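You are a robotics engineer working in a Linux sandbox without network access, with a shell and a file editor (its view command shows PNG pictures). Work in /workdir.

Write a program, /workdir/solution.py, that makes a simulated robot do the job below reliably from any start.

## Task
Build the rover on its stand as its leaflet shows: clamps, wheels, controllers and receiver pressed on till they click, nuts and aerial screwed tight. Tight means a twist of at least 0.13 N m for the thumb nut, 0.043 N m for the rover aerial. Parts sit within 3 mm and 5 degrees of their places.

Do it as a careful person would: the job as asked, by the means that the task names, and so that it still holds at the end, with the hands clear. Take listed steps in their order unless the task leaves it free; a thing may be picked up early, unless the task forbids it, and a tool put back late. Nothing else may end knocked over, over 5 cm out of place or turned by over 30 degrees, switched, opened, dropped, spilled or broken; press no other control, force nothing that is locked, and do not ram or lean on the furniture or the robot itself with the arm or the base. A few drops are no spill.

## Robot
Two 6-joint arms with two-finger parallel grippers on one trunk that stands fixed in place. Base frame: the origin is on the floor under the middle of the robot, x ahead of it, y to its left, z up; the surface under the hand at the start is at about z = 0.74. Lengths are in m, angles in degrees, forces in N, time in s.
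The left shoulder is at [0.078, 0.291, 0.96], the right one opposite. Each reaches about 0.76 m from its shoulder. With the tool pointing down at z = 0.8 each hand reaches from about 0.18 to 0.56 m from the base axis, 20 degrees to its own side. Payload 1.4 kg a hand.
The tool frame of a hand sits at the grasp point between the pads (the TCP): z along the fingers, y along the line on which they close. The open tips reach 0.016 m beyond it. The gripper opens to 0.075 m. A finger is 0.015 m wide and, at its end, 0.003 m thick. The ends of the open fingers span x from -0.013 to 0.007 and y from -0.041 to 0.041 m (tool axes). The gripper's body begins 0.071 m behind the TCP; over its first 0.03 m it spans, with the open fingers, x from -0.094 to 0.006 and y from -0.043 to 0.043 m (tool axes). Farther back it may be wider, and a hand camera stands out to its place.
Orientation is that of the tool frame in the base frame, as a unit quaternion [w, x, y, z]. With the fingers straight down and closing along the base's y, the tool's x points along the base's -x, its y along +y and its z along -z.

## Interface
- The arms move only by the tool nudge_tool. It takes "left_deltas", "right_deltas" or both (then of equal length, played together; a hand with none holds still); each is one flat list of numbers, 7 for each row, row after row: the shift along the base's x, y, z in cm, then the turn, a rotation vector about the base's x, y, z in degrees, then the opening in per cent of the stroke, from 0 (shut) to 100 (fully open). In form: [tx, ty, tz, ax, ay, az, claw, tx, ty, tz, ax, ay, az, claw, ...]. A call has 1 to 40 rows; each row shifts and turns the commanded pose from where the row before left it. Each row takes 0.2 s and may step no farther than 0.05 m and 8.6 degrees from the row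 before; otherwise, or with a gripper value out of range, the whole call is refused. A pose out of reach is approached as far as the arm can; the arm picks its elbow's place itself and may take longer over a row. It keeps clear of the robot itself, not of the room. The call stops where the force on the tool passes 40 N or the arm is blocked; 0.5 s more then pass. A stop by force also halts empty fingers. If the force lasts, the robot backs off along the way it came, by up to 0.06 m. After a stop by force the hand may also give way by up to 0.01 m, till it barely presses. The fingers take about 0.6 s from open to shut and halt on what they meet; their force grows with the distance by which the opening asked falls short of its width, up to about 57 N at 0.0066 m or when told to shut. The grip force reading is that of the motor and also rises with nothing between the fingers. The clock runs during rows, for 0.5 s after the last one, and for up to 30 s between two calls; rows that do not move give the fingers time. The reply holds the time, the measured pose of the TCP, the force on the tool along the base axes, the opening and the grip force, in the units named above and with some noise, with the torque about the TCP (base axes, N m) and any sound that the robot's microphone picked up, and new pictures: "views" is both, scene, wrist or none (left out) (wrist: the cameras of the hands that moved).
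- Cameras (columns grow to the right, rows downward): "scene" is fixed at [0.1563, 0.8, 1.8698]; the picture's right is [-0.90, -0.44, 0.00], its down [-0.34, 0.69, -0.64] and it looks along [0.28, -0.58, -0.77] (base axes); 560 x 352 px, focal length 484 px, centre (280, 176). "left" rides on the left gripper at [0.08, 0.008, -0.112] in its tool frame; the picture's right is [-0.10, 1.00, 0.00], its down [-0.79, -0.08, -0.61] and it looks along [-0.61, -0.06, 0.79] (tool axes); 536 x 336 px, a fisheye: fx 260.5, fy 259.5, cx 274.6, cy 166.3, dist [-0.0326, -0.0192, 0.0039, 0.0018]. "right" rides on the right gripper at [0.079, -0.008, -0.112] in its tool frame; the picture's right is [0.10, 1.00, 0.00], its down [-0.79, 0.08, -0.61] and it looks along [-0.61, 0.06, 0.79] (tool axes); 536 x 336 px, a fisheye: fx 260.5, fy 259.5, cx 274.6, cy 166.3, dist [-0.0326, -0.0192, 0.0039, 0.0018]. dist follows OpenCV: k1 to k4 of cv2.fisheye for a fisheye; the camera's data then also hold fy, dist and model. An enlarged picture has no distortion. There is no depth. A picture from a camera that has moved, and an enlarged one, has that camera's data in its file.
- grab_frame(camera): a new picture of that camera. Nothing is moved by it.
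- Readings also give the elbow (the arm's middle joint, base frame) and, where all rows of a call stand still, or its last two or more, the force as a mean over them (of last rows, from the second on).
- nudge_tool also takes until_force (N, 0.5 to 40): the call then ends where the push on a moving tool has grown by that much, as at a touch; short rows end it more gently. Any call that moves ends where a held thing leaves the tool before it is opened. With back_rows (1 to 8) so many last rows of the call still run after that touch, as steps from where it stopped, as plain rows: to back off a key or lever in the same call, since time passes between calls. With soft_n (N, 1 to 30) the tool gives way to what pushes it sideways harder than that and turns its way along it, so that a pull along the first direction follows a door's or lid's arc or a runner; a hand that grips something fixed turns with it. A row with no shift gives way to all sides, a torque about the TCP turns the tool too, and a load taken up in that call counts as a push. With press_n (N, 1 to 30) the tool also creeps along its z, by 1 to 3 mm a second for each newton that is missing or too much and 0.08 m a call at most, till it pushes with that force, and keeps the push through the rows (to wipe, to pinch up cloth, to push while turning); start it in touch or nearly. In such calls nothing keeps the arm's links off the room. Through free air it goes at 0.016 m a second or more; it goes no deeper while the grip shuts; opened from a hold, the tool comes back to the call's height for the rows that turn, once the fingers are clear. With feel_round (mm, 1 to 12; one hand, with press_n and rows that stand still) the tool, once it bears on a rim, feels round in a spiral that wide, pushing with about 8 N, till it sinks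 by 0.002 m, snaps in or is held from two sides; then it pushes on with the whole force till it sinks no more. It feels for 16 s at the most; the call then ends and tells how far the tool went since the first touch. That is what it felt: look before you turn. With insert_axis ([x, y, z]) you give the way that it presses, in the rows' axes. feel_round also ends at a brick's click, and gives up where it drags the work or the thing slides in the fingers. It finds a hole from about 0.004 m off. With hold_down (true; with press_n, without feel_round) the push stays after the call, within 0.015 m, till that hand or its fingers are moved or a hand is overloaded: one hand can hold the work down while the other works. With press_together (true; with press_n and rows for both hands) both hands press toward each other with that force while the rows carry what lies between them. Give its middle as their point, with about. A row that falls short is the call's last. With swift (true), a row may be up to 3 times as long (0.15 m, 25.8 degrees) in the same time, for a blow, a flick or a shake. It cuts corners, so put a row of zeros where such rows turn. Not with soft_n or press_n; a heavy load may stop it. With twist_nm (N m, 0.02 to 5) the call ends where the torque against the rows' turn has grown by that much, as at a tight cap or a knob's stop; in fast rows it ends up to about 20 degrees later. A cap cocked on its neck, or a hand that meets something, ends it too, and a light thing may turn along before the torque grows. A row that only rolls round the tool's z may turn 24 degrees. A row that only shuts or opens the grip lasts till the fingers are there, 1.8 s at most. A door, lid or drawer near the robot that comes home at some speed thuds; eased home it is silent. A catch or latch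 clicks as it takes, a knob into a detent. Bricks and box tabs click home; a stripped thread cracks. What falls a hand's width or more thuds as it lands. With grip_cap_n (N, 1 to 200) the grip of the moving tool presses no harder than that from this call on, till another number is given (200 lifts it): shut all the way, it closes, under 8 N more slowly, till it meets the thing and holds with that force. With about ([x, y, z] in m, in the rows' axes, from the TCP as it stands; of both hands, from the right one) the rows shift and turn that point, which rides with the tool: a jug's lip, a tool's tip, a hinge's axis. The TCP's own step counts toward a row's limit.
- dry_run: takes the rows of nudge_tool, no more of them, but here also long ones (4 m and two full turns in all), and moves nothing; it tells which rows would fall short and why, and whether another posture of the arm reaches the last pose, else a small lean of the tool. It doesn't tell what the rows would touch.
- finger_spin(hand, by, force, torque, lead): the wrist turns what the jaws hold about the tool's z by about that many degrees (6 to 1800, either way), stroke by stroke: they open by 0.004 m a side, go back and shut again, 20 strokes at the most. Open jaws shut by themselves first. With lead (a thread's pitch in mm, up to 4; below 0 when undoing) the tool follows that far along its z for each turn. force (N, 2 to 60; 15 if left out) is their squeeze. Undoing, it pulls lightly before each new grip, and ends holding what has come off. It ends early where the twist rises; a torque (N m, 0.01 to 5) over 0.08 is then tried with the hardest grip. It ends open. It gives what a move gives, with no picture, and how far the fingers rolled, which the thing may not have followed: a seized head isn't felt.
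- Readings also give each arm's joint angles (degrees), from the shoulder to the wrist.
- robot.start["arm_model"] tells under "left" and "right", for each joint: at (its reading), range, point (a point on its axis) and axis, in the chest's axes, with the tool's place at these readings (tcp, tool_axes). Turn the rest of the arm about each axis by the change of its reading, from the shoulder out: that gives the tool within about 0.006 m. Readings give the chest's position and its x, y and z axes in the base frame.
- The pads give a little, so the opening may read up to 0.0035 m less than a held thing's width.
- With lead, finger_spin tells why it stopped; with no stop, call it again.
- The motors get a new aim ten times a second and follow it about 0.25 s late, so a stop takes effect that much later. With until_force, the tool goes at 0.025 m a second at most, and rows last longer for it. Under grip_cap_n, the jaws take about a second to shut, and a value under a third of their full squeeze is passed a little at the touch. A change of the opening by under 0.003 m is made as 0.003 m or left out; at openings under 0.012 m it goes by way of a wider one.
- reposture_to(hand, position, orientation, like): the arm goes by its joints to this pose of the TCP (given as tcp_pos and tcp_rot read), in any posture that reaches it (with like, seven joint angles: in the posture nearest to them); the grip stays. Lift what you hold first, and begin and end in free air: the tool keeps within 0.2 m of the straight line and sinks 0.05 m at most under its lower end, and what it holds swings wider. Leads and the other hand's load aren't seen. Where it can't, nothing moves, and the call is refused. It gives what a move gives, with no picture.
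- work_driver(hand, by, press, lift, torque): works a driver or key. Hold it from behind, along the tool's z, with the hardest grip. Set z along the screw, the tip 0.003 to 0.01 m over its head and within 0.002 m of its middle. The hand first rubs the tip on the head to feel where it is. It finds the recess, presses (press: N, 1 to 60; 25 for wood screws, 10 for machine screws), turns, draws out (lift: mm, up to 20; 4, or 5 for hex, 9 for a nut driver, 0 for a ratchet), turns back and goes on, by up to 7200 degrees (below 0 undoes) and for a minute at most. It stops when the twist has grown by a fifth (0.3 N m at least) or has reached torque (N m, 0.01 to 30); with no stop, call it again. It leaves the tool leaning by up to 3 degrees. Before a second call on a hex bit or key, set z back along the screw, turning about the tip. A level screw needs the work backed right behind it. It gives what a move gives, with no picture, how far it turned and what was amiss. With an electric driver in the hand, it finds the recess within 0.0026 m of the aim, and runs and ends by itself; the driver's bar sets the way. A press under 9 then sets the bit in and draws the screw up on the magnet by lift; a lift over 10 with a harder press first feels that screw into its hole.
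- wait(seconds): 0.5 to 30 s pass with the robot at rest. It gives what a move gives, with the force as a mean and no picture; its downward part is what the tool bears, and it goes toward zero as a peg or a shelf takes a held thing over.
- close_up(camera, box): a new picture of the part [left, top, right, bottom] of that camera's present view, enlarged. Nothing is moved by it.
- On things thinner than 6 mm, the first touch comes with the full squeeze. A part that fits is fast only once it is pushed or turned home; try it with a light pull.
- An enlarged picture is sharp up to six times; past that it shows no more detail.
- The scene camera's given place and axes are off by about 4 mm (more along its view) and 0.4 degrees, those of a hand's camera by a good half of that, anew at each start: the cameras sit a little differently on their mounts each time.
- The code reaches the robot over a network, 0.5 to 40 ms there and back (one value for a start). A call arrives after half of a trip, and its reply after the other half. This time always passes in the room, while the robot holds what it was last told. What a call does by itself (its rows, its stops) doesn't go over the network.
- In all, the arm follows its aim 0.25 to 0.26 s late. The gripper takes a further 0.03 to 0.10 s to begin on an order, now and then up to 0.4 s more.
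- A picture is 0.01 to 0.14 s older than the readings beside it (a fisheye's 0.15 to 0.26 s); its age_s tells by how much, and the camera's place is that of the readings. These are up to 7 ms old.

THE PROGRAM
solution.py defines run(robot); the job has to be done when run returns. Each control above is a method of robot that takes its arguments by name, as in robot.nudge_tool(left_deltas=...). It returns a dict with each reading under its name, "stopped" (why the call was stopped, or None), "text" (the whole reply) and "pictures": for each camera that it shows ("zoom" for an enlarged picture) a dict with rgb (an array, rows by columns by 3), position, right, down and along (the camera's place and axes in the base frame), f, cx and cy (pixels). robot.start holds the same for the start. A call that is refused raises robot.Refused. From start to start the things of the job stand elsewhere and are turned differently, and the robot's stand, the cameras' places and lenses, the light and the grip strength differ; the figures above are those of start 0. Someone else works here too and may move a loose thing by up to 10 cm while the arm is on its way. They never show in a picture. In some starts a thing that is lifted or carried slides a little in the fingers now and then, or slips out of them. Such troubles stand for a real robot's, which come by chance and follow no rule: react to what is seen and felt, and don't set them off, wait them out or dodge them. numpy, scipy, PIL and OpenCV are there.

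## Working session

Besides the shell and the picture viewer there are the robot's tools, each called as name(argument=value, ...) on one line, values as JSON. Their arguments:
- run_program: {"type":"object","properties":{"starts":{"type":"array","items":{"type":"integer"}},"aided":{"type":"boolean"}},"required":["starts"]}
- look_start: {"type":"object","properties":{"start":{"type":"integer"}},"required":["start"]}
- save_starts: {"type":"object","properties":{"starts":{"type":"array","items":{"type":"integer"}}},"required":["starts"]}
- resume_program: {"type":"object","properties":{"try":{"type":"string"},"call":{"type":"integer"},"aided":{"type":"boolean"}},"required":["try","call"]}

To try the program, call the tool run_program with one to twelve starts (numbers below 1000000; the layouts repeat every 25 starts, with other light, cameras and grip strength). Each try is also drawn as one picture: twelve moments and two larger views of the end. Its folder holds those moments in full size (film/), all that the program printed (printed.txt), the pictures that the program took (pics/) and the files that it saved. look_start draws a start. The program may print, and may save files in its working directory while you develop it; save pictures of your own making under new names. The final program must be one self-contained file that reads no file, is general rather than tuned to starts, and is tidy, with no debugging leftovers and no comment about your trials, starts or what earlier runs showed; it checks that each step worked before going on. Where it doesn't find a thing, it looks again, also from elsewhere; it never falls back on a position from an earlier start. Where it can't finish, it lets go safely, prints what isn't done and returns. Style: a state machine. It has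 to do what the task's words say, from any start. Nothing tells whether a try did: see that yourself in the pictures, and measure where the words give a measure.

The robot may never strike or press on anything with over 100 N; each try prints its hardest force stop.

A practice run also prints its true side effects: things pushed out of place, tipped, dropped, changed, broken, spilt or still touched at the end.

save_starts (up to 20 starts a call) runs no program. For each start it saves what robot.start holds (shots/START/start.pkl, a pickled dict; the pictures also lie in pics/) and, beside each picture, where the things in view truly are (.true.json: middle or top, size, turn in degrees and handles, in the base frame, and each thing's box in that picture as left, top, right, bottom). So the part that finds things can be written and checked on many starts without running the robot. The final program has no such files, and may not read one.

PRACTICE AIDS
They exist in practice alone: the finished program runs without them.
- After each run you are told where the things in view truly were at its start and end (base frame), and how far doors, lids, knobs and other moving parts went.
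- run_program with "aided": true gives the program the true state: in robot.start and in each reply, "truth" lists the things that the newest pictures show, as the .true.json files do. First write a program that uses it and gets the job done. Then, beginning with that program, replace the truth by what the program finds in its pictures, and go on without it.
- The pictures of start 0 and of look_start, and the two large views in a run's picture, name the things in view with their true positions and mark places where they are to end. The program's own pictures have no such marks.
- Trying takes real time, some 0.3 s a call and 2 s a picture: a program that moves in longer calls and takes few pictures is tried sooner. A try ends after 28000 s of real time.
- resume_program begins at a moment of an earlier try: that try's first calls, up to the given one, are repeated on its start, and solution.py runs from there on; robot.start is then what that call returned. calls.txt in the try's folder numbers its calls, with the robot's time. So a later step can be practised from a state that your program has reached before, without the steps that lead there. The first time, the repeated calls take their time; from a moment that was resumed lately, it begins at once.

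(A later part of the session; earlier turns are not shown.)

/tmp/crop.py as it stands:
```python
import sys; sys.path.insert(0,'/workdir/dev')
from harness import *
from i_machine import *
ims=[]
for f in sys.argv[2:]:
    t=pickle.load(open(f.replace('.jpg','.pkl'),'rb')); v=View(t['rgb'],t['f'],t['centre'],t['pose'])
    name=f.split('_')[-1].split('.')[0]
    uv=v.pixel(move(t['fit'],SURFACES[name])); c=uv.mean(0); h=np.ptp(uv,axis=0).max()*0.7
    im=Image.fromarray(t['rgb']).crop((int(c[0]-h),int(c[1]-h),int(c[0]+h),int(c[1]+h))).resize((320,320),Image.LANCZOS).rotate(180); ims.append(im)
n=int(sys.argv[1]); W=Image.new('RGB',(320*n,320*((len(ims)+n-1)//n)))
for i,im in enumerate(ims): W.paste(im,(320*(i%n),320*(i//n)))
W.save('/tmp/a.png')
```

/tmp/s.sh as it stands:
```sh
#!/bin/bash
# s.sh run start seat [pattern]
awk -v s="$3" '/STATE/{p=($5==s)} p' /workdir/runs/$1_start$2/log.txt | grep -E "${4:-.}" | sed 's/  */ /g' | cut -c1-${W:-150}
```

View /tmp/a.png

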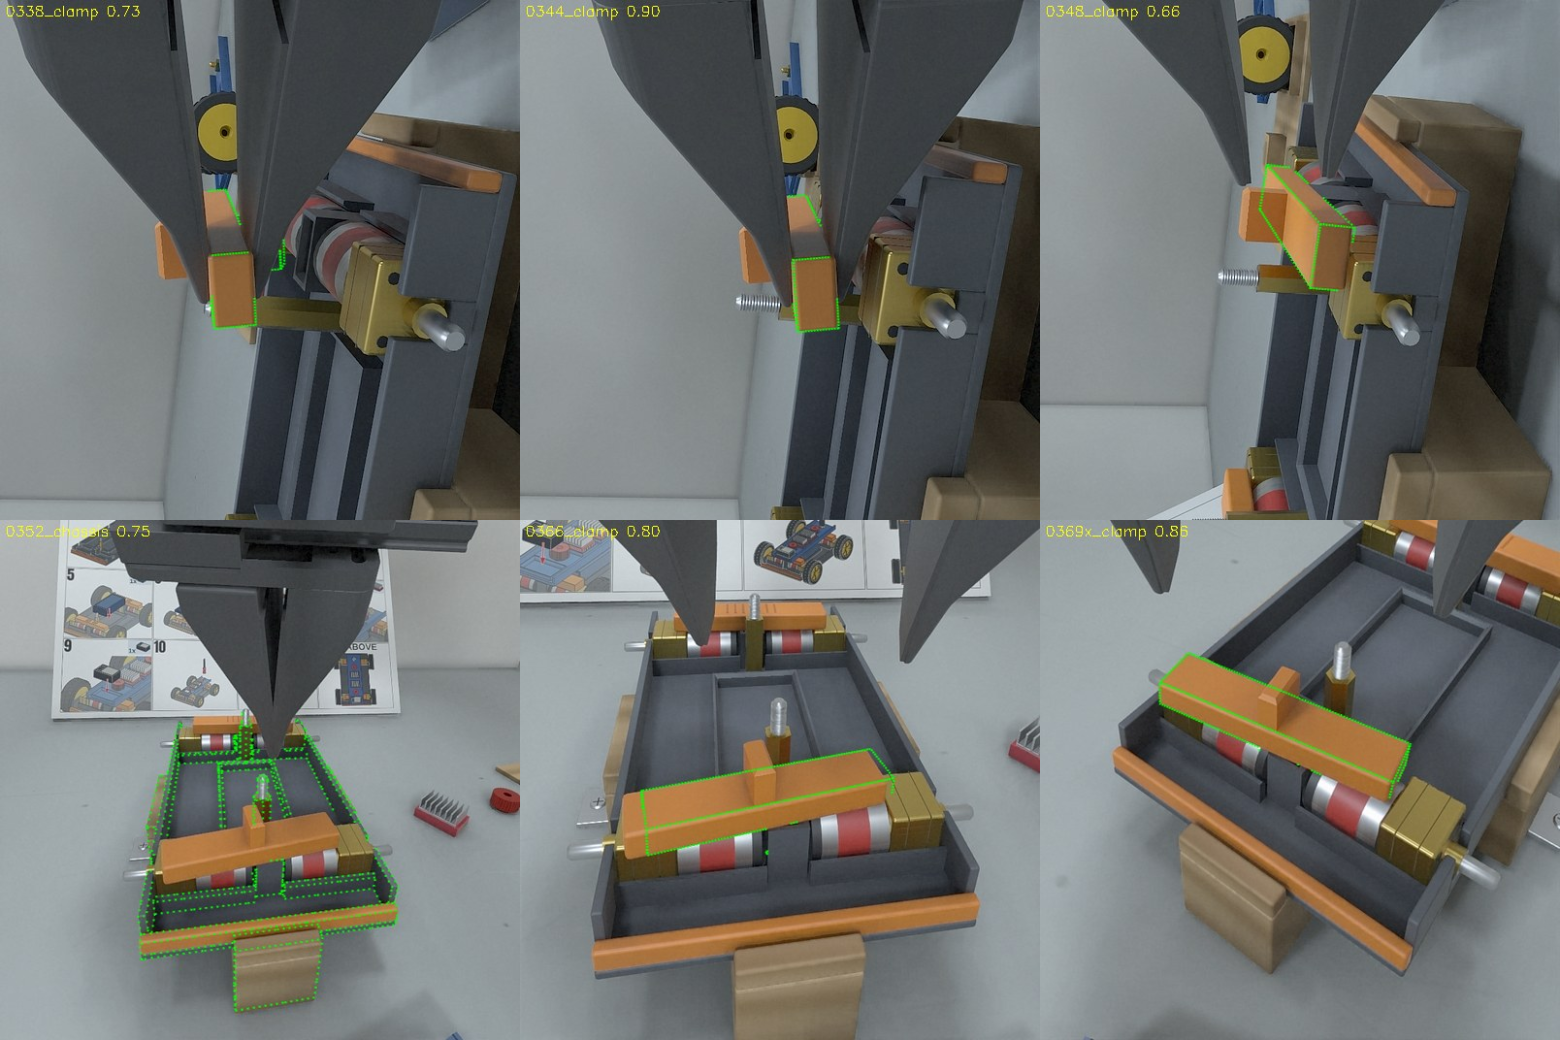

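```bash
cd /workdir; W=200 /tmp/s.sh 029 76 5 | sed -n 1,12p; grep -n "found clamp" runs/029_start76/log.txt; T=runs/029_start76/tr; ls $T/032[0-9]*clamp.jpg $T/033[0-4]*clamp.jpg; python /tmp/crop.py 4 $T/032[0-9]*clamp.jpg $T/033[0-4]*clamp.jpg; cat src/c_vision.py src/e_world.py
```

```text
[319 560s] STATE plan 5 clamp
[319 560s] ROUTE left 8.8 2.22 [682.78 108.66 743.49]
[319 560s] STATE inspect 5 clamp
[323 572s] see clamp found 0.6 sure 0.46 surprise 8.5 moved [ 0.43 0.01 -1. -2.72 3.17 -2.06]
[323 572s] see clamp found 0.63 sure 0.49 surprise 2.1 moved [ 1.42 -0.61 -0.64 0.43 3.44 -4.14]
[323 572s] STATE plan 5 clamp
[323 572s] ROUTE left 8.8 2.19 [680.06 111.83 745.94]
[323 572s] STATE take 5 clamp
[327 577s] see clamp found 0.58 sure 0.47 surprise 2.7 moved [-0.04 -0.42 0.02 -1.04 0.01 -1.18]
[327 577s] see clamp found 0.59 sure 0.5 surprise 0.8 moved [-1.4 -1.62 0.53 2.96 0.24 -2.36]
[330 582s] grip 7.9 for 8.8 [ 0.03 -0.18 0.06 -0.03 -0.24 0.34]
[334 585s] see clamp found 0.77 sure 0.5 surprise 1.4 moved [ 0.21 -0.24 -0.01 -0.93 0.16 0.51]
9:[12 6s]    found clamp [738.62 208.71 747.87] 0.82
14:[12 6s]    found clamp [ 430.41 -199.94  747.86] 0.73
77:[105 209s]    found clamp [675.43 120.24 747.17] 0.81
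runs/029_start76/tr/0323_clamp.jpg
runs/029_start76/tr/0323x_clamp.jpg
runs/029_start76/tr/0327_clamp.jpg
runs/029_start76/tr/0327x_clamp.jpg
runs/029_start76/tr/0334_clamp.jpg
runs/029_start76/tr/0334x_clamp.jpg
from b_models import *  #dev


# ---------------------------------------------------------------- seeing

HUES = {'red': (0, 14, 0.27, 0.45), 'orange': (23, 7, 0.48, 0.6), 'wood': (32, 10, 0.15, 0.25),
        'brass': (48, 12, 0.18, 0.3), 'yellow': (48, 10, 0.3, 0.5), 'blue': (216, 16, 0.18, 0.3)}
PAINTS = list(HUES) + ['dark', 'black', 'white']
DIRECTIONS = 8


def ramp(x, low, high):
    return np.clip((x - low) / (high - low), 0, 1)


def camera_pose(picture):
    u, _, w = np.linalg.svd(np.array([picture['right'], picture['down'], picture['along']], float).T)
    return pose(u @ w, picture['position'])


def table_colour(rgb):
    """The colour of the bare table: that of the bright and nearly grey part of a picture."""
    pixels = rgb[::4, ::4].reshape(-1, 3).astype(float) + 1
    greyish = pixels[pixels.min(1) > 0.62 * pixels.max(1)]
    pixels = greyish if len(greyish) > 50 else pixels
    level = pixels.sum(1)
    return np.median(pixels[level >= 0.7 * np.percentile(level, 85)], axis=0)


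class View:
    """A picture without distortion, with the maps that models are matched against."""

    def __init__(self, rgb, f, centre, place, grey=None):
        self.rgb, self.f, self.centre, self.pose = np.asarray(rgb), f, np.array(centre, float), place
        self.size = np.array(self.rgb.shape[1::-1])
        self.smooth = cv2.GaussianBlur(self.rgb.astype(np.float32), (0, 0), 0.8)
        self.tone = np.sqrt(self.smooth + 4)
        self.grey = table_colour(self.rgb) if grey is None else grey
        self.layers = {}

    def pixel(self, points):
        return self.f * points[..., :2] / np.maximum(points[..., 2:], 1e-3) + self.centre

    def ray(self, uv):
        xy = (np.asarray(uv, float) - self.centre) / self.f
        return np.concatenate([xy, np.ones_like(xy[..., :1])], -1)

    def inside(self, uv, margin=4):
        return (uv > margin).all(-1) & (uv < self.size - 1 - margin).all(-1)

    def crop(self, uv, half):
        low = np.maximum(uv - half, 0).astype(int)
        u, v = (slice(a, int(b + half) + 1) for a, b in zip(low, uv))
        return View(self.rgb[v, u], self.f, self.centre - low, self.pose, self.grey)

    def ground(self, uv, height):
        """Where the rays of pixels meet a level plane."""
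        rays = self.ray(uv) @ self.pose[:3, :3].T
        return self.pose[:3, 3] + rays * (height - self.pose[2, 3]) / np.minimum(rays[..., 2:], -1e-3)

    def paints(self):
        """For each paint, how much each pixel looks like it (0 to 1)."""
        if 'paints' not in self.layers:
            hue, sat, val = cv2.split(cv2.cvtColor(self.smooth / self.grey.astype(np.float32), cv2.COLOR_RGB2HSV))
            maps = [ramp(np.abs(wrap(hue - h)), 1.6 * w, 0.8 * w) * ramp(sat, pale, full) * ramp(val, 0.1, 0.2)
                    for h, w, pale, full in HUES.values()]
            plain = ramp(sat, 0.55, 0.35)
            maps += [ramp(val, 0.8, 0.6) * plain, ramp(val, 0.7, 0.45) * plain, ramp(val, 0.8, 1) * ramp(sat, 0.3, 0.15)]
            self.layers['paints'] = np.array(maps, np.float32)
        return self.layers['paints']

    def busy(self):
        """Where the picture is not the bare table."""
        if 'busy' not in self.layers:
            small = cv2.resize(self.rgb, None, fx=0.125, fy=0.125, interpolation=cv2.INTER_AREA)
            ground = cv2.resize(cv2.medianBlur(small, 41), tuple(self.size)).astype(np.float32) + 5
            ratio = (self.smooth + 5) / ground
            self.layers['busy'] = (ratio.max(2) > 1.2) | (ratio.min(2) < 0.66) | (np.ptp(ratio, axis=2) > 0.17)
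        return self.layers['busy']

    def maps(self, cell):
        """Edge strength by direction, then the paints, all shrunk to cells of that many pixels."""
        if cell not in self.layers:
            def shrink(image):
                return cv2.resize(image, None, fx=1 / cell, fy=1 / cell, interpolation=cv2.INTER_AREA)
            tone = cv2.GaussianBlur(self.tone, (0, 0), 0.25 * cell + 0.3)
            gx, gy = cv2.Sobel(tone, -1, 1, 0) / 4, cv2.Sobel(tone, -1, 0, 1) / 4
            xx, xy, yy = (gx * gx).sum(2), (gx * gy).sum(2), (gy * gy).sum(2)
            angles = np.arange(DIRECTIONS) * np.pi / DIRECTIONS
            power = [xx * np.cos(a) ** 2 + yy * np.sin(a) ** 2 + xy * np.sin(2 * a) for a in angles]
            edges = [(2 * p - xx - yy) / (xx + yy + 0.2) for p in power]
            edges = [cv2.GaussianBlur(shrink(np.maximum(e, -0.3).astype(np.float32)), (0, 0), 0.7) for e in edges]
            self.layers[cell] = np.array(edges + [shrink(p) for p in self.paints()])
        return self.layers[cell]


def view_of(picture):
    return View(picture['rgb'], picture['f'], (picture['cx'], picture['cy']), camera_pose(picture))


def cast(bodies, rays):
    """Depth, normal and paint where camera rays (z = 1) first meet bodies: (solids, pose in the camera)."""
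    depth, normal, paint = np.full(len(rays), 9.0), np.zeros((len(rays), 3)), np.full(len(rays), '', 'U8')
    unit = rays / np.linalg.norm(rays, axis=1)[:, None]
    for solids, M in bodies:
        eye, local = inv(M)[:3, 3], rays @ M[:3, :3]
        for s in solids:
            c = move(M, s.centre)
            near = np.nonzero(c @ c - (unit @ c) ** 2 < s.radius ** 2)[0]
            if len(near):
                slope = local[near] @ s.normals.T
                t = (s.offsets - s.normals @ eye) / np.where(np.abs(slope) < 1e-12, 1e-12, slope)
                enter = np.where(slope < 0, t, -np.inf)
                face, first = enter.argmax(1), enter.max(1)
                hit = (first < np.where(slope >= 0, t, np.inf).min(1)) & (first > 0) & (first < depth[near] - 1e-6)
                k = near[hit]
                depth[k], normal[k], paint[k] = first[hit], s.normals[face[hit]] @ M[:3, :3].T, s.paint
    return depth, normal, paint


def across(view, M, points, tangents):
    """The pixels of edge points and the unit normals of their edges in the picture."""
    uv = view.pixel(move(M, points))
    along = view.pixel(move(M, points + 1e-4 * tangents)) - uv
    return uv, along[:, ::-1] * (1, -1) / (np.linalg.norm(along, axis=1)[:, None] + 1e-12)


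def outline(view, solids, M, others=(), count=500):
    """Points on the model's visible edges and the edges' directions, in the model's frame."""
    eye = inv(M)[:3, 3]
    ends = []
    for s in solids:
        if s.seen:
            front = s.normals @ eye > s.offsets
            one, two = front[s.edges[:, 2]], front[s.edges[:, 3]]
            ends.append(s.corners[s.edges[(one != two) | (one & s.sharp), :2]])
    A, B = np.vstack(ends).transpose(1, 0, 2)
    length = np.clip(np.linalg.norm(view.pixel(move(M, B)) - view.pixel(move(M, A)), axis=1), 1e-6, 1000)
    total = np.cumsum(length)
    marks = np.arange(0.5, total[-1], max(3.0, total[-1] / (12 * count)))
    e = np.searchsorted(total, marks)
    points = B[e] + ((total[e] - marks) / length[e])[:, None] * (A - B)[e]
    tangents = (B - A)[e] / np.linalg.norm((B - A)[e], axis=1)[:, None]
    uv, normal = across(view, M, points, tangents)
    z = move(M, points)[:, 2]
    keep = np.nonzero(view.inside(uv) & (z > 0.02))[0]
    keep = keep[np.linspace(0, len(keep) - 1, min(len(keep), 3 * count)).astype(int)]
    points, tangents, uv, normal, z = points[keep], tangents[keep], uv[keep], normal[keep], z[keep]
    hits = cast([(solids, M), *others], view.ray(np.vstack([uv, uv - normal, uv + normal])))
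    depth, facing, paint = (a.reshape((3, len(points)) + a.shape[1:]) for a in hits)
    differ = ((np.abs(depth[1] - depth[2]) > 12 * z / view.f) | ((facing[1] * facing[2]).sum(1) < 0.85)
              | (paint[1] != paint[2]))
    keep = (depth[0] > z - 0.2 * MM) & differ & (paint[1:] != 'finger').all(0)
    return points[keep], tangents[keep]


def patches(view, solids, M, others=(), count=150):
    """Points spread over the model's visible painted faces (in its frame), and the number of their paint."""
    uv = view.pixel(move(M, np.vstack([s.corners for s in solids])))
    low, high = np.clip(uv.min(0), 0, view.size), np.clip(uv.max(0), 0, view.size)
    step = max(np.sqrt(np.prod(high - low) / (2.5 * count)), 1.0)
    grid = np.stack(np.meshgrid(*[np.arange(a, b + 1, step) for a, b in zip(low, high)]), -1).reshape(-1, 2)
    rays = view.ray(grid)
    depth, _, paint = cast([(solids, M)], rays)
    keep = np.isin(paint, PAINTS) & (depth < cast(others, rays)[0])
    return move(inv(M), rays[keep] * depth[keep, None]), np.array([PAINTS.index(p) for p in paint[keep]], int)


def paint_match(view, solids, M, others=()):
    """How well the picture has the model's paints where the model is (0 to 1); small patches count extra."""
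    points, paint = patches(view, solids, M, others, 400)
    if len(points) < 5:
        return 0.0
    u, v = np.clip(np.round(view.pixel(move(M, points))), 0, view.size - 1).astype(int).T
    return float(np.average(view.paints()[paint, v, u], weights=np.bincount(paint)[paint] ** -0.6))


def find_edges(view, uv, normal, reach):
    """The offset along each normal to the likeliest edge within reach (pixels), and that edge's strength."""
    steps = np.arange(-np.ceil(reach) - 2, np.ceil(reach) + 2.5)
    along = normal[:, ::-1] * (1, -1)
    grid = (uv[:, None, None] + normal[:, None, None] * steps[:, None, None]
            + along[:, None, None] * np.arange(-3, 3.1, 1.5)[:, None])
    profile = cv2.remap(view.tone, grid.reshape(len(uv), -1, 2).astype(np.float32), None, cv2.INTER_LINEAR,
                        borderMode=cv2.BORDER_REPLICATE).reshape(grid.shape[:3] + (3,)).mean(2)
    g = np.linalg.norm(profile[:, 2:] - profile[:, :-2], axis=2)
    peak = (g[:, 1:-1] >= g[:, :-2]) & (g[:, 1:-1] >= g[:, 2:])
    k = (peak * np.minimum(g[:, 1:-1], 1.5) * np.exp(-(steps[2:-2] / reach) ** 2)).argmax(1)
    i = np.arange(len(uv))
    a, b, c = g[i, k], g[i, k + 1], g[i, k + 2]
    return steps[k + 2] + np.clip(0.5 * (a - c) / np.minimum(a - 2 * b + c, -1e-6), -1, 1), b * peak[i, k]


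class Fit:
    """A model's pose in the camera, what the edges tell about it, and the share of them that was found."""

    def __init__(self, M, information=None, found=0.0, surprise=0.0):
        self.pose, self.information, self.found, self.surprise = M, information, found, surprise

    def merit(self):
        return self.found - 0.004 * self.surprise


def snap(view, solids, M, guess, covariance, others=(), reaches=(6, 5, 4, 3, 3, 2, 2)):
    """Pulls a model from the pose M onto the picture's edges, held by the guess and its covariance."""
    prior = np.linalg.inv(covariance)
    for i, reach in enumerate(reaches):
        if i in (0, len(reaches) - 3):
            points, tangents = outline(view, solids, M, others)
            if len(points) < 12:
                return Fit(M)
        uv, normal = across(view, M, points, tangents)
        offset, strength = find_edges(view, uv, normal, reach)
        p = move(M, points)
        slope = np.c_[normal, -(normal * p[:, :2]).sum(1) / p[:, 2]] @ M[:3, :3] * (view.f / p[:, 2:])
        J = np.c_[np.cross(points, slope) * np.pi / 180, slope * MM]
        noise = np.hypot(0.4, 0.12 * MM * view.f / p[:, 2]) * np.sqrt(max(1.0, len(p) / 80))
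        weight = np.minimum(strength / 0.6, 1) ** 2 / (1 + (2.5 * offset / reach) ** 2) ** 2 / noise ** 2
        information = J.T @ (J * weight[:, None])
        away = six_numbers(inv(guess) @ M)
        M = M @ small_pose(np.linalg.solve(information + prior, J.T @ (weight * offset) - prior @ away))
    close = np.abs(offset) < np.maximum(1.0, 0.25 * MM * view.f / p[:, 2])
    return Fit(M, information, float(np.mean(close & (strength > 0.25))), float(away @ prior @ away))


def slide(view, M, edges, faces, cell, reach):
    """The best shift (pixels) within reach of a model's edges and paints over the picture, and its score."""
    maps = view.maps(cell)
    uv, normal = across(view, M, *edges)
    direction = np.round(np.arctan2(normal[:, 1], normal[:, 0]) / np.pi * DIRECTIONS).astype(int) % DIRECTIONS
    layer = np.r_[direction, DIRECTIONS + faces[1]]
    weight = np.r_[np.full(len(uv), 1 / max(len(uv), 1)), np.full(len(faces[1]), 0.4 / max(len(faces[1]), 1))]
    u, v = np.round((np.vstack([uv, view.pixel(move(M, faces[0]))]) + 0.5) / cell - 0.5).astype(int).T
    steps = np.arange(-int(reach / cell) - 1, int(reach / cell) + 2)
    rows = np.clip(v[:, None] + steps, 0, maps.shape[1] - 1)
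    columns = np.clip(u[:, None] + steps, 0, maps.shape[2] - 1)
    score = np.tensordot(weight, maps[layer[:, None, None], rows[:, :, None], columns[:, None, :]], 1)
    score -= 0.04 * (steps[:, None] ** 2 + steps ** 2) / steps[-1] ** 2
    j, i = np.unravel_index(score.argmax(), score.shape)
    return np.array([steps[i], steps[j]]) * cell, score[j, i]


def locate(view, solids, guess, covariance, others=(), tries=60):
    """Finds a model near a guess of its pose in the camera: a wide search first, then the best finds are snapped."""
    edges = outline(view, solids, guess, others, 150)
    if len(edges[0]) < 12:
        return Fit(guess)
    faces = patches(view, solids, guess, others, 80)
    middle = edges[0].mean(0)
    draws = np.random.default_rng(0).multivariate_normal(np.zeros(6), covariance, tries, method='eigh')
    poses = [guess] + [guess @ small_pose(x) for x in draws]
    home = view.pixel(move(guess, middle))
    reach = 2.6 * np.std([view.pixel(move(M, middle)) - home for M in poses], axis=0).max() + 4
    cell = int(np.clip(reach / 14, 2, 6))

    def centred(M, target):
        p = move(M, middle)
        return pose(None, view.ray(target) * p[2] - p) @ M

    finds = []
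    for M in poses:
        step, score = slide(view, centred(M, home), edges, faces, cell, reach)
        finds.append((score, centred(M, home + step)))
    finds.sort(key=lambda f: -f[0])
    reaches = (3 * cell + 2, 2 * cell + 2, 2 * cell, 5, 4, 3, 3, 2, 2)
    best = max((snap(view, solids, M, guess, covariance, others, reaches) for _, M in finds[:5]), key=Fit.merit)
    return max([best, snap(view, solids, best.pose, guess, covariance, others)], key=Fit.merit)
from d_arms import *  #dev


# ---------------------------------------------------------------- finding things on the table

def kind(count, signs, rests=((np.eye(3), 0),), period=360):
    """How many there are, their signs (a paint, its middle in mm, its area in mm2), the ways they lie, their symmetry."""
    return SimpleNamespace(count=count, signs=signs, rests=[shift(z=z) @ pose(R) for R, z in rests], period=period)


KINDS = {
    'chassis': kind(1, [('orange', (-90, 0, 4), 100, 1500), ('dark', (0, 0, 5), 9000, 40000)], [(None, STAND / MM)]),
    'rack': kind(2, [('wood', (62, 0, 5), 5000, 26000)]),
    'holder': kind(1, [('wood', (0, 0, 5), 500, 3500)], period=90),
    'deck': kind(1, [('blue', (0, 0, 4), 3500, 16000)]),
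    'battery': kind(1, [('blue', (0, 0, 12), 900, 5500)], period=180),
    'clamp': kind(2, [('orange', (0, 0, 3), 250, 2400)], [(rx(90), 8)]),
    'motor': kind(4, [('red', (0, 0, -14.6), 50, 600)], [(ry(90), 9.9)]),
    'nut': kind(2, [('red', (0, 0, 7), 120, 900)], period=10),
    'controller': kind(2, [('red', (0, 0, 5), 50, 1500), ('any', (0, 0, 8), 200, 2400)], period=180),
    'receiver': kind(1, [('dark', (0, 0, 7), 200, 2000), ('any', (0, 0, 7), 300, 2400)]),
    'wheel': kind(4, [('yellow', (0, 0, 0), 200, 2500)], [(rx(-90), 27.6)]),
    'aerial': kind(1, [('black', (0, 0, 30), 300, 2500)], [(None, 0), (ry(90), 6.3)]),
}
WORK_AREA = np.array([[0.26, -0.78], [0.84, 0.56]])


def surface(solids, spacing=2.5 * MM):
    """Points along all edges of the solids, and more sparsely over their ends."""
    points = []
    for s in solids:
        ends = list(s.corners[s.edges[:, :2]])
        for ring in np.split(s.corners, 2):
            lines = [(ring[0], ring[1], ring[3], ring[2])] if len(ring) == 4 else []
            for a, b, c, d in lines:
                n = int(np.linalg.norm(b - a) / (3 * spacing)) + 2
                ends += list(zip(np.linspace(a, b, n)[1:-1], np.linspace(c, d, n)[1:-1]))
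        points += [np.linspace(a, b, int(np.linalg.norm(b - a) / spacing) + 2) for a, b in ends]
    points = np.vstack(points)
    return points[np.unique(np.round(points / (0.5 * spacing)), axis=0, return_index=True)[1]]


SURFACES = {name: surface(solids) for name, solids in MODELS.items()}


class Thing:
    """A thing that lies loose (on the table, in one of its rests), or rides on a parent: the chassis or an arm."""

    def __init__(self, name, M, merit=0.0, rest=None):
        self.name, self.local, self.parent, self.merit, self.rest = name, M, None, merit, rest
        self.home, self.gripped, self.spread = None, None, 8.0

    @property
    def pose(self):
        return self.local if self.parent is None else self.parent.pose @ self.local

    @property
    def solids(self):
        return MODELS[self.name]

    def put(self, M, parent=None):
        self.parent, self.local = parent, M if parent is None else inv(parent.pose) @ M


def with_contents(name):
    return MODELS[name] + [s.moved(M) for inner, M in CONTENTS.get(name, []) for s in MODELS[inner]]


def stretch(point):
    """How far a point lies from the nearer shoulder, as seen from above."""
    return min(np.linalg.norm(point[:2] - shoulder(hand)[:2]) for hand in SIDE)


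def within_reach(point):
    return stretch(point) < 0.8 and (point[:2] > WORK_AREA[0]).all() and (point[:2] < WORK_AREA[1]).all()


def blobs(view, paint, height, areas, others):
    """The places on the table of the patches of a paint that have the right size and belong to nothing known."""
    mask = (view.busy() if paint == 'any' else view.paints()[PAINTS.index(paint)] > 0.5).astype(np.uint8)
    for solids, M in others:
        for s in solids:
            corners = move(M, s.corners)
            if corners[:, 2].min() > 0.01 and s.paint != 'wood':
                cv2.fillConvexPoly(mask, cv2.convexHull(np.round(view.pixel(corners)).astype(np.int32)), 0)
    scale = view.f * MM / np.linalg.norm(view.ground(view.size / 2, height) - view.pose[:3, 3])
    brush = np.ones((int(2 * scale) * 2 + 1,) * 2, np.uint8)
    mask = cv2.morphologyEx(mask, cv2.MORPH_CLOSE, brush)
    if paint in ('any', 'black', 'dark'):
        mask = cv2.morphologyEx(mask, cv2.MORPH_OPEN, brush)
    _, _, stats, middles = cv2.connectedComponentsWithStats(mask)
    for pixels, uv in zip(stats[1:, 4], middles[1:]):
        point, right, below = view.ground(uv + [(0, 0), (1, 0), (0, 1)], height)
        area = pixels * abs(np.cross(right - point, below - point)[2]) / MM ** 2
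        if areas[0] < area < areas[1] and within_reach(point):
            yield point


def likelihood(view, solids, fit, others):
    """How surely a fit shows the thing (0 to 1), going by its edges, its paints and how much of it is in sight."""
    shown = len(patches(view, solids, fit.pose, others)[1]) / max(len(patches(view, solids, fit.pose)[1]), 1)
    paint = max(paint_match(view, solids, fit.pose, others), 0.6 * fit.found ** 2)
    return fit.found * paint * min(1.0, 0.3 + 1.4 * shown)


def recognise(view, name, rest, spot, point, others):
    """The best pose of a kind of thing that lies with its spot at point, and the merit of the fit."""
    sort, solids, back = KINDS[name], with_contents(name), inv(view.pose)
    size = np.linalg.norm(SURFACES[name] - spot, axis=1).max()
    scale = view.f / move(back, point)[2]
    reach = (0.009 + 0.2 * size) * scale
    view = view.crop(view.pixel(move(back, point)), reach + (size + 0.03) * scale)
    cell, finds = int(np.clip(round(size * scale / 20), 1, 4)), []
    for yaw in np.arange(0, sort.period, 10 if size > 0.05 else 15):
        M = pose(rz(yaw)) @ rest
        M[:3, 3] = point - M[:3, :3] @ spot
        edges, faces = outline(view, solids, back @ M, others, 100), patches(view, solids, back @ M, others, 70)
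        if len(edges[0]) >= 12:
            step, score = slide(view, back @ M, edges, faces, cell, reach)
            M[:3, 3] += view.ground(view.pixel(move(back, point)) + step, point[2]) - point
            finds.append((score, M))
    best = (np.eye(4), 0.0)
    for _, M in sorted(finds, key=lambda f: -f[0])[:3]:
        fit = snap(view, solids, back @ M, back @ M, doubt([0.5, 0.5, 8, 6, 6, 0.5], level(M)), others,
                   (3 * cell + 2, 2 * cell + 2, cell + 2, 3, 3, 2, 2))
        best = max(best, (view.pose @ fit.pose, likelihood(view, solids, fit, others)), key=lambda b: b[1])
    return best


def overlap(one, two):
    """Whether two things would stand in each other."""
    if 'rack' in (one.name, two.name):
        return False
    small, large = sorted((one, two), key=lambda t: np.ptp(SURFACES[t.name], axis=0).prod())
    points, shape = move(inv(large.pose) @ small.pose, SURFACES[small.name]), SURFACES[large.name]
    return np.mean(((points > shape.min(0) - MM) & (points < shape.max(0) + MM)).all(1)) > 0.12


def detect(view, names, known, others):
    """The things of these kinds that a view shows beside the known ones, best first; others may hide them."""
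    finds, things = [], []
    for name in names:
        for (paint, spot, *areas), rest in itertools.product(KINDS[name].signs, KINDS[name].rests):
            spot = np.array(spot) * MM
            finds += [Thing(name, *recognise(view, name, rest, spot, point, others), rest)
                      for point in blobs(view, paint, TABLE + move(rest, spot)[2], areas, others)]
    for thing in sorted(finds, key=lambda t: -t.merit):
        wanted = sum(t.name == thing.name for t in known + things) < KINDS[thing.name].count
        if wanted and thing.merit > 0.28 and not any(overlap(thing, t) for t in known + things):
            things.append(thing)
    return things


def overview(robot):
    """The work area as the scene camera sees it, pieced together from enlarged pictures."""
    whole = view_of(robot.start['pictures']['scene'])
    corners = np.array([(x, y, TABLE) for x in WORK_AREA[:, 0] for y in WORK_AREA[:, 1]])
    corners = move(inv(whole.pose), corners)
    uv = whole.pixel(corners)
    low, high = np.maximum(uv.min(0), 0).astype(int), np.minimum(uv.max(0), whole.size).astype(int)
    zoom = corners[:, 2].mean() / whole.f / (0.9 * MM)
    tile, area = (whole.size / zoom).astype(int), cv2.convexHull(uv.astype(np.float32))
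    centre = (whole.centre - low) * zoom
    size = tuple(int(v) for v in (high - low) * zoom)
    rgb = np.zeros(size[::-1] + (3,), np.uint8)
    starts = [np.linspace(a, b - t, int((b - a - t) / (t - 4)) + 2).astype(int) for a, b, t in zip(low, high, tile)]
    for corner in itertools.product(*starts):
        frame = (corner + tile * np.array([(0, 0), (1, 0), (1, 1), (0, 1)])).astype(np.float32)
        if cv2.intersectConvexConvex(area, frame)[0] > 0.05 * np.prod(tile):
            picture = robot.close_up(camera='scene', box=[int(v) for v in (*frame[0], *frame[2])])['pictures']['zoom']
            k = whole.f * zoom / picture['f']
            warp = np.array([[k, 0, centre[0] - k * picture['cx']], [0, k, centre[1] - k * picture['cy']]])
            cv2.warpAffine(np.ascontiguousarray(picture['rgb']), warp, size, rgb, borderMode=cv2.BORDER_TRANSPARENT)
    return View(rgb, whole.f * zoom, centre, whole.pose)
```

View /tmp/a.png

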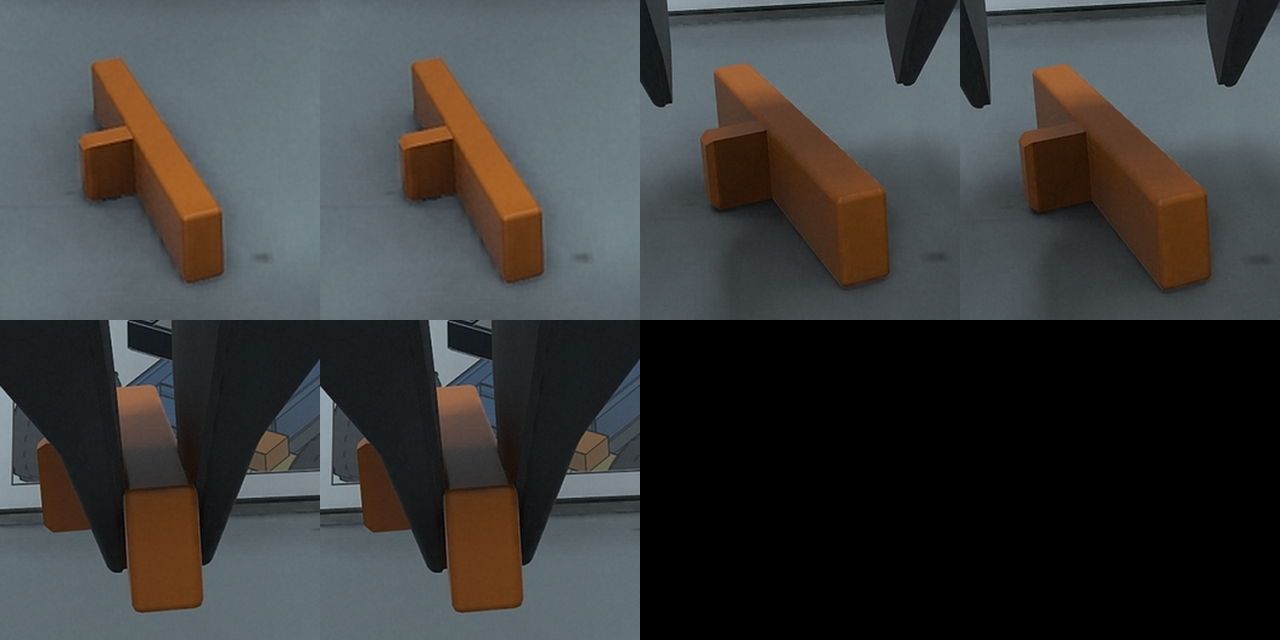

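```bash
cd /workdir; sed -n 70,100p runs/029_start76/log.txt | cut -c1-170; grep -n "see clamp" runs/029_start76/log.txt | head -20 | cut -c1-170
```

```text
[94 186s] STATE plan None None
[94 186s] STATE tidy None None
[94 186s] STATE drag None None
[96 193s]   see clamp found 0.74 sure 0.69 surprise 4.8 moved [-0.24 -0.01  0.5  -4.27 -0.59 -0.16]
[100 201s]    dragged 0.0 [ 0.2  -1.45  0.56  6.94  2.99  4.32] [-83.99 -87.89   1.44]
[102 204s] STATE search None None
[105 209s]   see round found 0.0 sure 0.0 surprise 0.0 moved [0. 0. 0. 0. 0. 0.]
[105 209s]    found clamp [675.43 120.24 747.17] 0.81
[105 209s] STATE plan None None
[105 209s] STATE tidy None None
[105 209s] STATE choose None None
[105 209s] STATE plan 0 motor
[105 209s]    ROUTE left 5.0  1.89 [579.45 163.5  749.91]
[105 209s] STATE inspect 0 motor
[107 215s]   see wheel found 0.8 sure 0.75 surprise 0.8 moved [-0.34  0.05 -0.62  0.54  2.15 -0.2 ]
[107 215s]   see clamp found 0.81 sure 0.74 surprise 3.3 moved [ 0.11  0.04  0.19  0.48 -0.85 -2.35]
[107 215s]   see clamp found 0.87 sure 0.78 surprise 9.8 moved [-0.52 -1.09  1.28  3.72 -2.51 -2.16]
[107 215s]   see motor found 0.85 sure 0.78 surprise 0.6 moved [ 0.09  0.1  -1.57  0.99  1.67 -0.85]
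[107 215s] STATE plan 0 motor
[107 215s]    ROUTE left 5.0  1.68 [580.45 165.17 749.05]
[107 215s] STATE take 0 motor
[110 220s]   see motor found 0.03 sure 0.0 surprise 7.8 moved [-0.    0.03 -1.28 -4.67 -2.45 -1.55]
[110 220s]   see motor found 0.24 sure 0.01 surprise 23.9 moved [18.93  4.71 12.58 12.49  3.41 11.1 ]
[110 220s] STATE search 0 motor
[112 226s]   see round found 0.0 sure 0.0 surprise 0.0 moved [0. 0. 0. 0. 0. 0.]
[112 226s]    found motor [508.38 129.25 749.64] 0.8
[112 226s] STATE plan 0 motor
[112 226s]    ROUTE left 5.0  1.65 [508.38 129.25 749.64]
[112 226s] STATE inspect 0 motor
[114 231s]   see motor found 0.82 sure 0.75 surprise 1.3 moved [ 0.01  0.13 -0.33 -0.66  1.35 -1.4 ]
[114 231s]   see controller found 0.4 sure 0.03 surprise 14.3 moved [  0.01   0.04 -10.6  -14.27 -20.39   0.09]
68:[94 186s]   see clamp found 0.87 sure 0.83 surprise 20.8 moved [ 0.9  -1.37 -0.53  6.63  1.63 -2.12]
69:[94 186s]   see clamp found 0.69 sure 0.61 surprise 20.4 moved [ 1.22 -3.7  -0.95  2.88 -0.4  -2.26]
73:[96 193s]   see clamp found 0.74 sure 0.69 surprise 4.8 moved [-0.24 -0.01  0.5  -4.27 -0.59 -0.16]
85:[107 215s]   see clamp found 0.81 sure 0.74 surprise 3.3 moved [ 0.11  0.04  0.19  0.48 -0.85 -2.35]
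86:[107 215s]   see clamp found 0.87 sure 0.78 surprise 9.8 moved [-0.52 -1.09  1.28  3.72 -2.51 -2.16]
214:[211 382s]   see clamp found 0.95 sure 0.87 surprise 9.6 moved [ 0.83 -0.33  0.32 -2.56  0.46 -3.11]
215:[211 382s]   see clamp found 0.77 sure 0.63 surprise 7.1 moved [ 2.08  0.01  0.4  -0.86  1.65 -2.02]
257:[239 431s]   see clamp found 0.93 sure 0.91 surprise 2.1 moved [ 0.32 -0.27 -0.07  0.9  -1.79 -0.41]
261:[242 440s]   see clamp found 0.85 sure 0.8 surprise 0.4 moved [ 0.14  0.1   0.07 -0.31  0.3  -0.41]
263:[248 447s]   see clamp found 0.85 sure 0.84 surprise 5.0 moved [ 0.62 -1.33 -0.01  0.35 -0.51 -0.96]
264:[248 447s]   see clamp found 0.85 sure 0.84 surprise 1.7 moved [ 0.75 -1.37 -0.02  0.4  -0.52 -1.04]
266:[250 454s]   see clamp found 0.88 sure 0.83 surprise 1.0 moved [-0.28 -0.07 -0.03  0.19  0.32 -0.73]
267:[250 454s]   see clamp found 0.9 sure 0.85 surprise 1.5 moved [-1.21 -1.22 -0.04 -0.11 -0.2   0.21]
272:[258 472s]   see clamp found 0.93 sure 0.88 surprise 4.1 moved [-0.34 -0.45 -0.24  0.53 -0.49 -2.2 ]
273:[258 472s]   see clamp found 0.78 sure 0.65 surprise 1.9 moved [-0.02 -1.17  0.    0.11  0.44 -1.12]
277:[261 480s]   see clamp found 0.9 sure 0.83 surprise 11.5 moved [-0.37 -1.28 -0.03  0.59 -0.68 -1.28]
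279:[267 488s]   see clamp found 0.99 sure 0.88 surprise 5.8 moved [-0.86 -0.6   0.07 -1.03  0.27 -0.09]
281:[269 492s]   see clamp found 0.97 sure 0.83 surprise 4.4 moved [ 0.1  -0.75  0.33  0.58  0.39 -0.86]
282:[269 492s]   see clamp found 0.97 sure 0.84 surprise 0.9 moved [ 0.43 -0.05  1.47  1.06  0.51  0.13]
285:[271 495s]   see clamp found 0.96 sure 0.86 surprise 1.2 moved [ 0.02 -0.7  -0.47 -0.14  0.19  0.07]
```

```bash
cd /workdir; W=170 /tmp/s.sh 029 77 9 'STATE|TROUBLE|ROUTE|aim|MISFIT|grip|TEXT|!|found wheel' | head -50; grep -n "found wheel\|found rack" runs/029_start77/log.txt; echo; W=170 /tmp/s.sh 029 83 4 'STATE|TROUBLE|ROUTE|aim|MISFIT|grip|TEXT|!|found ' | head -50;  grep -n "found clamp" runs/029_start83/log.txt
```

```text
[529 881s] STATE plan 9 wheel
[529 881s] ROUTE right 19.8 staged 0.98 [ 527.74 -395.6 770.32]
[529 881s] STATE inspect 9 wheel
[533 894s] STATE plan 9 wheel
[533 894s] ROUTE right 19.8 staged 0.98 [ 526.49 -394.66 773.53]
[533 894s] STATE take 9 wheel
[538 903s] grip 19.2 for 19.8 [-0.1 -0.02 -0.08 -0.36 0.73 -0.44]
[541 906s] STATE stage 9 wheel
[548 920s] STATE plan 9 wheel
[548 920s] ROUTE right 19.8 0.92 [ 358.98 -269.94 768.06]
[548 920s] STATE inspect 9 wheel
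[551 928s] STATE plan 9 wheel
[551 928s] ROUTE right 19.8 0.91 [ 359.48 -270.27 766.76]
[551 928s] STATE take 9 wheel
[556 936s] grip 19.3 for 19.8 [ 0.11 0.22 -0.11 -0.75 0.56 -0.98]
[559 939s] STATE fit 9 wheel
[561 945s] aim 25.12 [ 1.2 0. 15.81] room 33.84 2.5
[563 949s] aim 17.54 [-1.88 -0.01 -1.53] room 33.19 1.87
[588 973s] aim 7.63 [ 2.06 0.01 -1.67] room 32.66 1.66
[611 996s] aim 7.97 [-3.07 -0.01 0.89] room 33.04 0.88
[623 1010s] aim 8.15 [ 0.08 0. -1.03] room 33.36 0.32
[646 1032s] aim 8.11 [-1.55 -0.01 -3.62] room 33.15 0.35
[673 1060s] aim 8.0 [-0.98 -0. -5.4 ] room 32.98 -0.03
[694 1082s] aim 8.0 [-1.06 -0. -4.48] room 33.0 -0.1
[694 1082s] TROUBLE the wheel does not go into its seat
[694 1082s] STATE recover 9 wheel
[704 1100s] STATE plan 9 wheel
[704 1100s] ROUTE right 19.8 1.42 [ 358.85 -268.9 767.57]
[704 1100s] STATE inspect 9 wheel
[706 1102s] STATE plan 9 wheel
[706 1102s] ROUTE right 19.8 1.39 [ 354.94 -267.27 767.38]
[706 1102s] STATE take 9 wheel
[711 1110s] grip 19.2 for 19.8 [ 0.11 0.06 0.15 -0.71 1.22 0.17]
[714 1112s] STATE fit 9 wheel
[716 1119s] aim 24.15 [-0.73 -0. 17.45] room 53.89 2.27
[718 1122s] aim 17.86 [-3.21 -0.01 -2.29] room 53.75 2.41
[738 1143s] aim 7.68 [1.68 0.01 0.03] room 53.71 0.79
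[753 1159s] aim 7.93 [-0.69 -0. -2.74] room 53.75 0.35
[777 1183s] aim 7.17 [ 0.94 0. -4.24] room 53.81 0.89
[796 1203s] aim 7.62 [-0.52 -0. -0.16] room 53.7 0.7
[821 1227s] aim 7.89 [-2.56 -0.01 -2.1 ] room 53.76 1.08
[842 1249s] aim 7.01 [ 2.81 0.01 -5.42] room 53.76 1.58
[842 1249s] TROUBLE the wheel does not go into its seat
[842 1249s] STATE recover 9 wheel
[852 1267s] STATE plan 9 wheel
[852 1267s] ROUTE right 19.8 2.35 [ 356.06 -267.03 766.94]
[852 1267s] STATE inspect 9 wheel
[854 1270s] STATE plan 9 wheel
[854 1270s] ROUTE right 19.8 2.29 [ 356.26 -265.85 765.93]
[854 1270s] STATE take 9 wheel
3:[8 6s]    found rack [512.07 206.06 739.72] 0.62
13:[8 6s]    found wheel [ 530.71 -422.89  767.53] 0.31
34:[58 129s]    found rack [ 522.47 -366.08  739.48] 0.54

[347 640s] STATE plan 4 clamp
[347 640s] ROUTE left 8.8 1.57 [ 413.25 -147.33 745.8 ]
[347 640s] STATE inspect 4 clamp
[350 649s] see rack found 0.86 sure 0.32 surprise 4.1 moved [-0.12 0.45 0.77 0.65 -4.5 -2.76]
[350 649s] see controller found 0.8 sure 0.66 surprise 0.6 moved [ 0.06 0.1 -0.44 -0.06 -1.33 -0.83]
[350 649s] see controller found 0.0 sure 0.0 surprise 0.0 moved [0. 0. 0. 0. 0. 0.]
[350 649s] see controller found 0.0 sure 0.0 surprise 0.0 moved [0. 0. 0. 0. 0. 0.]
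[350 649s] see clamp found 0.67 sure 0.51 surprise 20.2 moved [ 0.45 -0.02 1.01 5.4 4.43 -3.24]
[350 649s] see clamp found 0.7 sure 0.55 surprise 6.5 moved [ 0.44 -1.86 0.29 7.92 5.87 -6.96]
[350 649s] STATE plan 4 clamp
[350 649s] ROUTE left 8.8 1.54 [ 418.65 -142.9 744.76]
[350 649s] STATE take 4 clamp
[355 667s] see clamp found 0.8 sure 0.49 surprise 17.2 moved [ 1.64 0.01 0.1 -1.41 1.76 -0.42]
[355 667s] see clamp found 0.8 sure 0.48 surprise 0.2 moved [ 2.08 1.26 0.15 -1.55 1.74 0.33]
[358 672s] grip 8.0 for 8.8 [-0.1 -0.19 -0.09 0.66 -0.59 -0.02]
[361 675s] see clamp found 0.72 sure 0.5 surprise 16.1 moved [ 1.52 0.68 -0.5 1.01 1.31 -0.02]
[361 675s] see clamp found 0.71 sure 0.49 surprise 7.3 moved [ 1.68 1.16 -0.49 0.97 1.3 0.25]
[361 675s] STATE fit 4 clamp
[365 686s] see clamp found 0.82 sure 0.63 surprise 5.6 moved [ 0.25 -1.36 0.1 0.41 -0.33 0.47]
[365 686s] see clamp found 0.83 sure 0.64 surprise 2.9 moved [ 0.56 -0.24 5.16 1.34 -1.16 -1.02]
[365 686s] see chassis found 0.85 sure 0.0 surprise 2.1 moved [-0.07 -0.14 -0.16 0.38 -0. 0.52]
[365 686s] aim 29.96 [-1.73 1.93 0. ] room 21.84 5.17
[367 689s] see clamp found 0.81 sure 0.64 surprise 6.1 moved [ 0.01 -1. -1.25 -1.48 1.04 0.72]
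[367 689s] see clamp found 0.82 sure 0.65 surprise 0.7 moved [-0.16 0.08 -1.02 -2.14 1.44 0.31]
[367 689s] see chassis found 0.68 sure 0.0 surprise 1.0 moved [-0.03 -0.08 -0.01 0.71 0.36 -0.15]
[367 689s] aim 10.32 [-2.52 2.97 0. ] room 21.82 4.33
[373 695s] see clamp found 0.9 sure 0.81 surprise 4.9 moved [ 0.32 -1.07 0.43 -0.48 0.08 0.66]
[373 695s] see clamp found 0.94 sure 0.82 surprise 2.6 moved [ 0.42 -0.68 2.74 -1.94 -0.95 0.39]
[373 695s] see chassis found 0.71 sure 0.0 surprise 0.6 moved [ 0.06 -0.04 0.06 -0.1 0.08 -0.37]
[373 695s] aim -3.65 [ 0.65 -0.48 0. ] room 22.06 4.39
[376 700s] STATE check 4 clamp
[377 700s] see chassis found 0.65 sure 0.0 surprise 0.8 moved [ 0.04 -0.06 0.07 0.35 0.37 0.35]
[377 700s] see clamp found 0.76 sure 0.59 surprise 2.6 moved [-1.79 -2.32 -2.75 -0.32 0.12 -2.12]
[377 700s] see clamp found 0.95 sure 0.93 surprise 30.1 moved [-6.53 0.38 -2.44 4.36 -1.34 -7.69]
[377 700s] MISFIT clamp [ 7.01 -2.61 -3.58] 11.29 0.93
[381 713s] see chassis found 0.72 sure 0.0 surprise 5.6 moved [-0.07 -0.07 -0.04 1.52 -0.18 -0.06]
[381 713s] see clamp found 0.85 sure 0.82 surprise 12.7 moved [ 0.36 5.29 7.57 0.36 -0.94 0.09]
[381 713s] MISFIT clamp [ 0.36 -0.94 0.09] 5.29 0.82
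[381 713s] STATE fasten 4 clamp
[384 720s] see chassis found 0.8 sure 0.0 surprise 5.7 moved [ 0.11 -0.09 0.16 0.62 1.49 0.31]
[397 738s] ! nudge_tool stopped: stopped in row 8 (right hand): the arm was blocked (hand on something outside); the commanded pose is now the measured one
[401 743s] STATE check 4 clamp
[403 744s] see chassis found 0.7 sure 0.0 surprise 3.5 moved [ 0.15 -0.07 0.15 -0.47 0.78 0.45]
[403 744s] see clamp found 0.56 sure 0.26 surprise 14.7 moved [ 0.18 -2.68 -0.23 -2.24 -0.03 -0.25]
[403 744s] see clamp found 0.62 sure 0.28 surprise 3.0 moved [ 0.23 -0.78 -0.16 -2.57 -0.01 -0.3 ]
[403 744s] see clamp found 0.72 sure 0.7 surprise 2.6 moved [ 1.85 -0.29 8.06 5.81 1.07 -1.98]
[403 744s] MISFIT clamp [ 5.81 1.04 -1.99] 1.88 0.7
[406 751s] see chassis found 0.74 sure 0.0 surprise 0.4 moved [-0. -0.03 -0.02 0.29 -0.12 -0.27]
[406 751s] see clamp found 0.75 sure 0.68 surprise 76.7 moved [-2.27 0.99 5.11 1.39 -4.83 3.13]
[406 751s] MISFIT clamp [ 1.38 -4.83 3.13] 2.48 0.68
10:[16 6s]    found clamp [ 432.49 -310.22  747.86] 0.85
13:[16 6s]    found clamp [ 416.53 -131.71  747.89] 0.79
```

```bash
cd /workdir; T=runs/029_start83/tr; U=runs/029_start77/tr; python /tmp/crop.py 4 $T/0350_clamp.jpg $T/0350x_clamp.jpg $T/0355_clamp.jpg $T/0377x_clamp.jpg $U/0533_wheel.jpg $U/0551_wheel.jpg $U/0563_wheel.jpg $U/0588_wheel.jpg; ls $T/0350* $U/0533* $U/0551*
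```

```text
runs/029_start77/tr/0533_wheel.jpg
runs/029_start77/tr/0533_wheel.pkl
runs/029_start77/tr/0551_wheel.jpg
runs/029_start77/tr/0551_wheel.pkl
runs/029_start83/tr/0350_clamp.jpg
runs/029_start83/tr/0350_clamp.pkl
runs/029_start83/tr/0350_controller.jpg
runs/029_start83/tr/0350_controller.pkl
runs/029_start83/tr/0350_rack.jpg
runs/029_start83/tr/0350_rack.pkl
runs/029_start83/tr/0350x_clamp.jpg
runs/029_start83/tr/0350x_clamp.pkl
runs/029_start83/tr/0350x_controller.jpg
runs/029_start83/tr/0350x_controller.pkl
runs/029_start83/tr/0350xx_controller.jpg
runs/029_start83/tr/0350xx_controller.pkl
```

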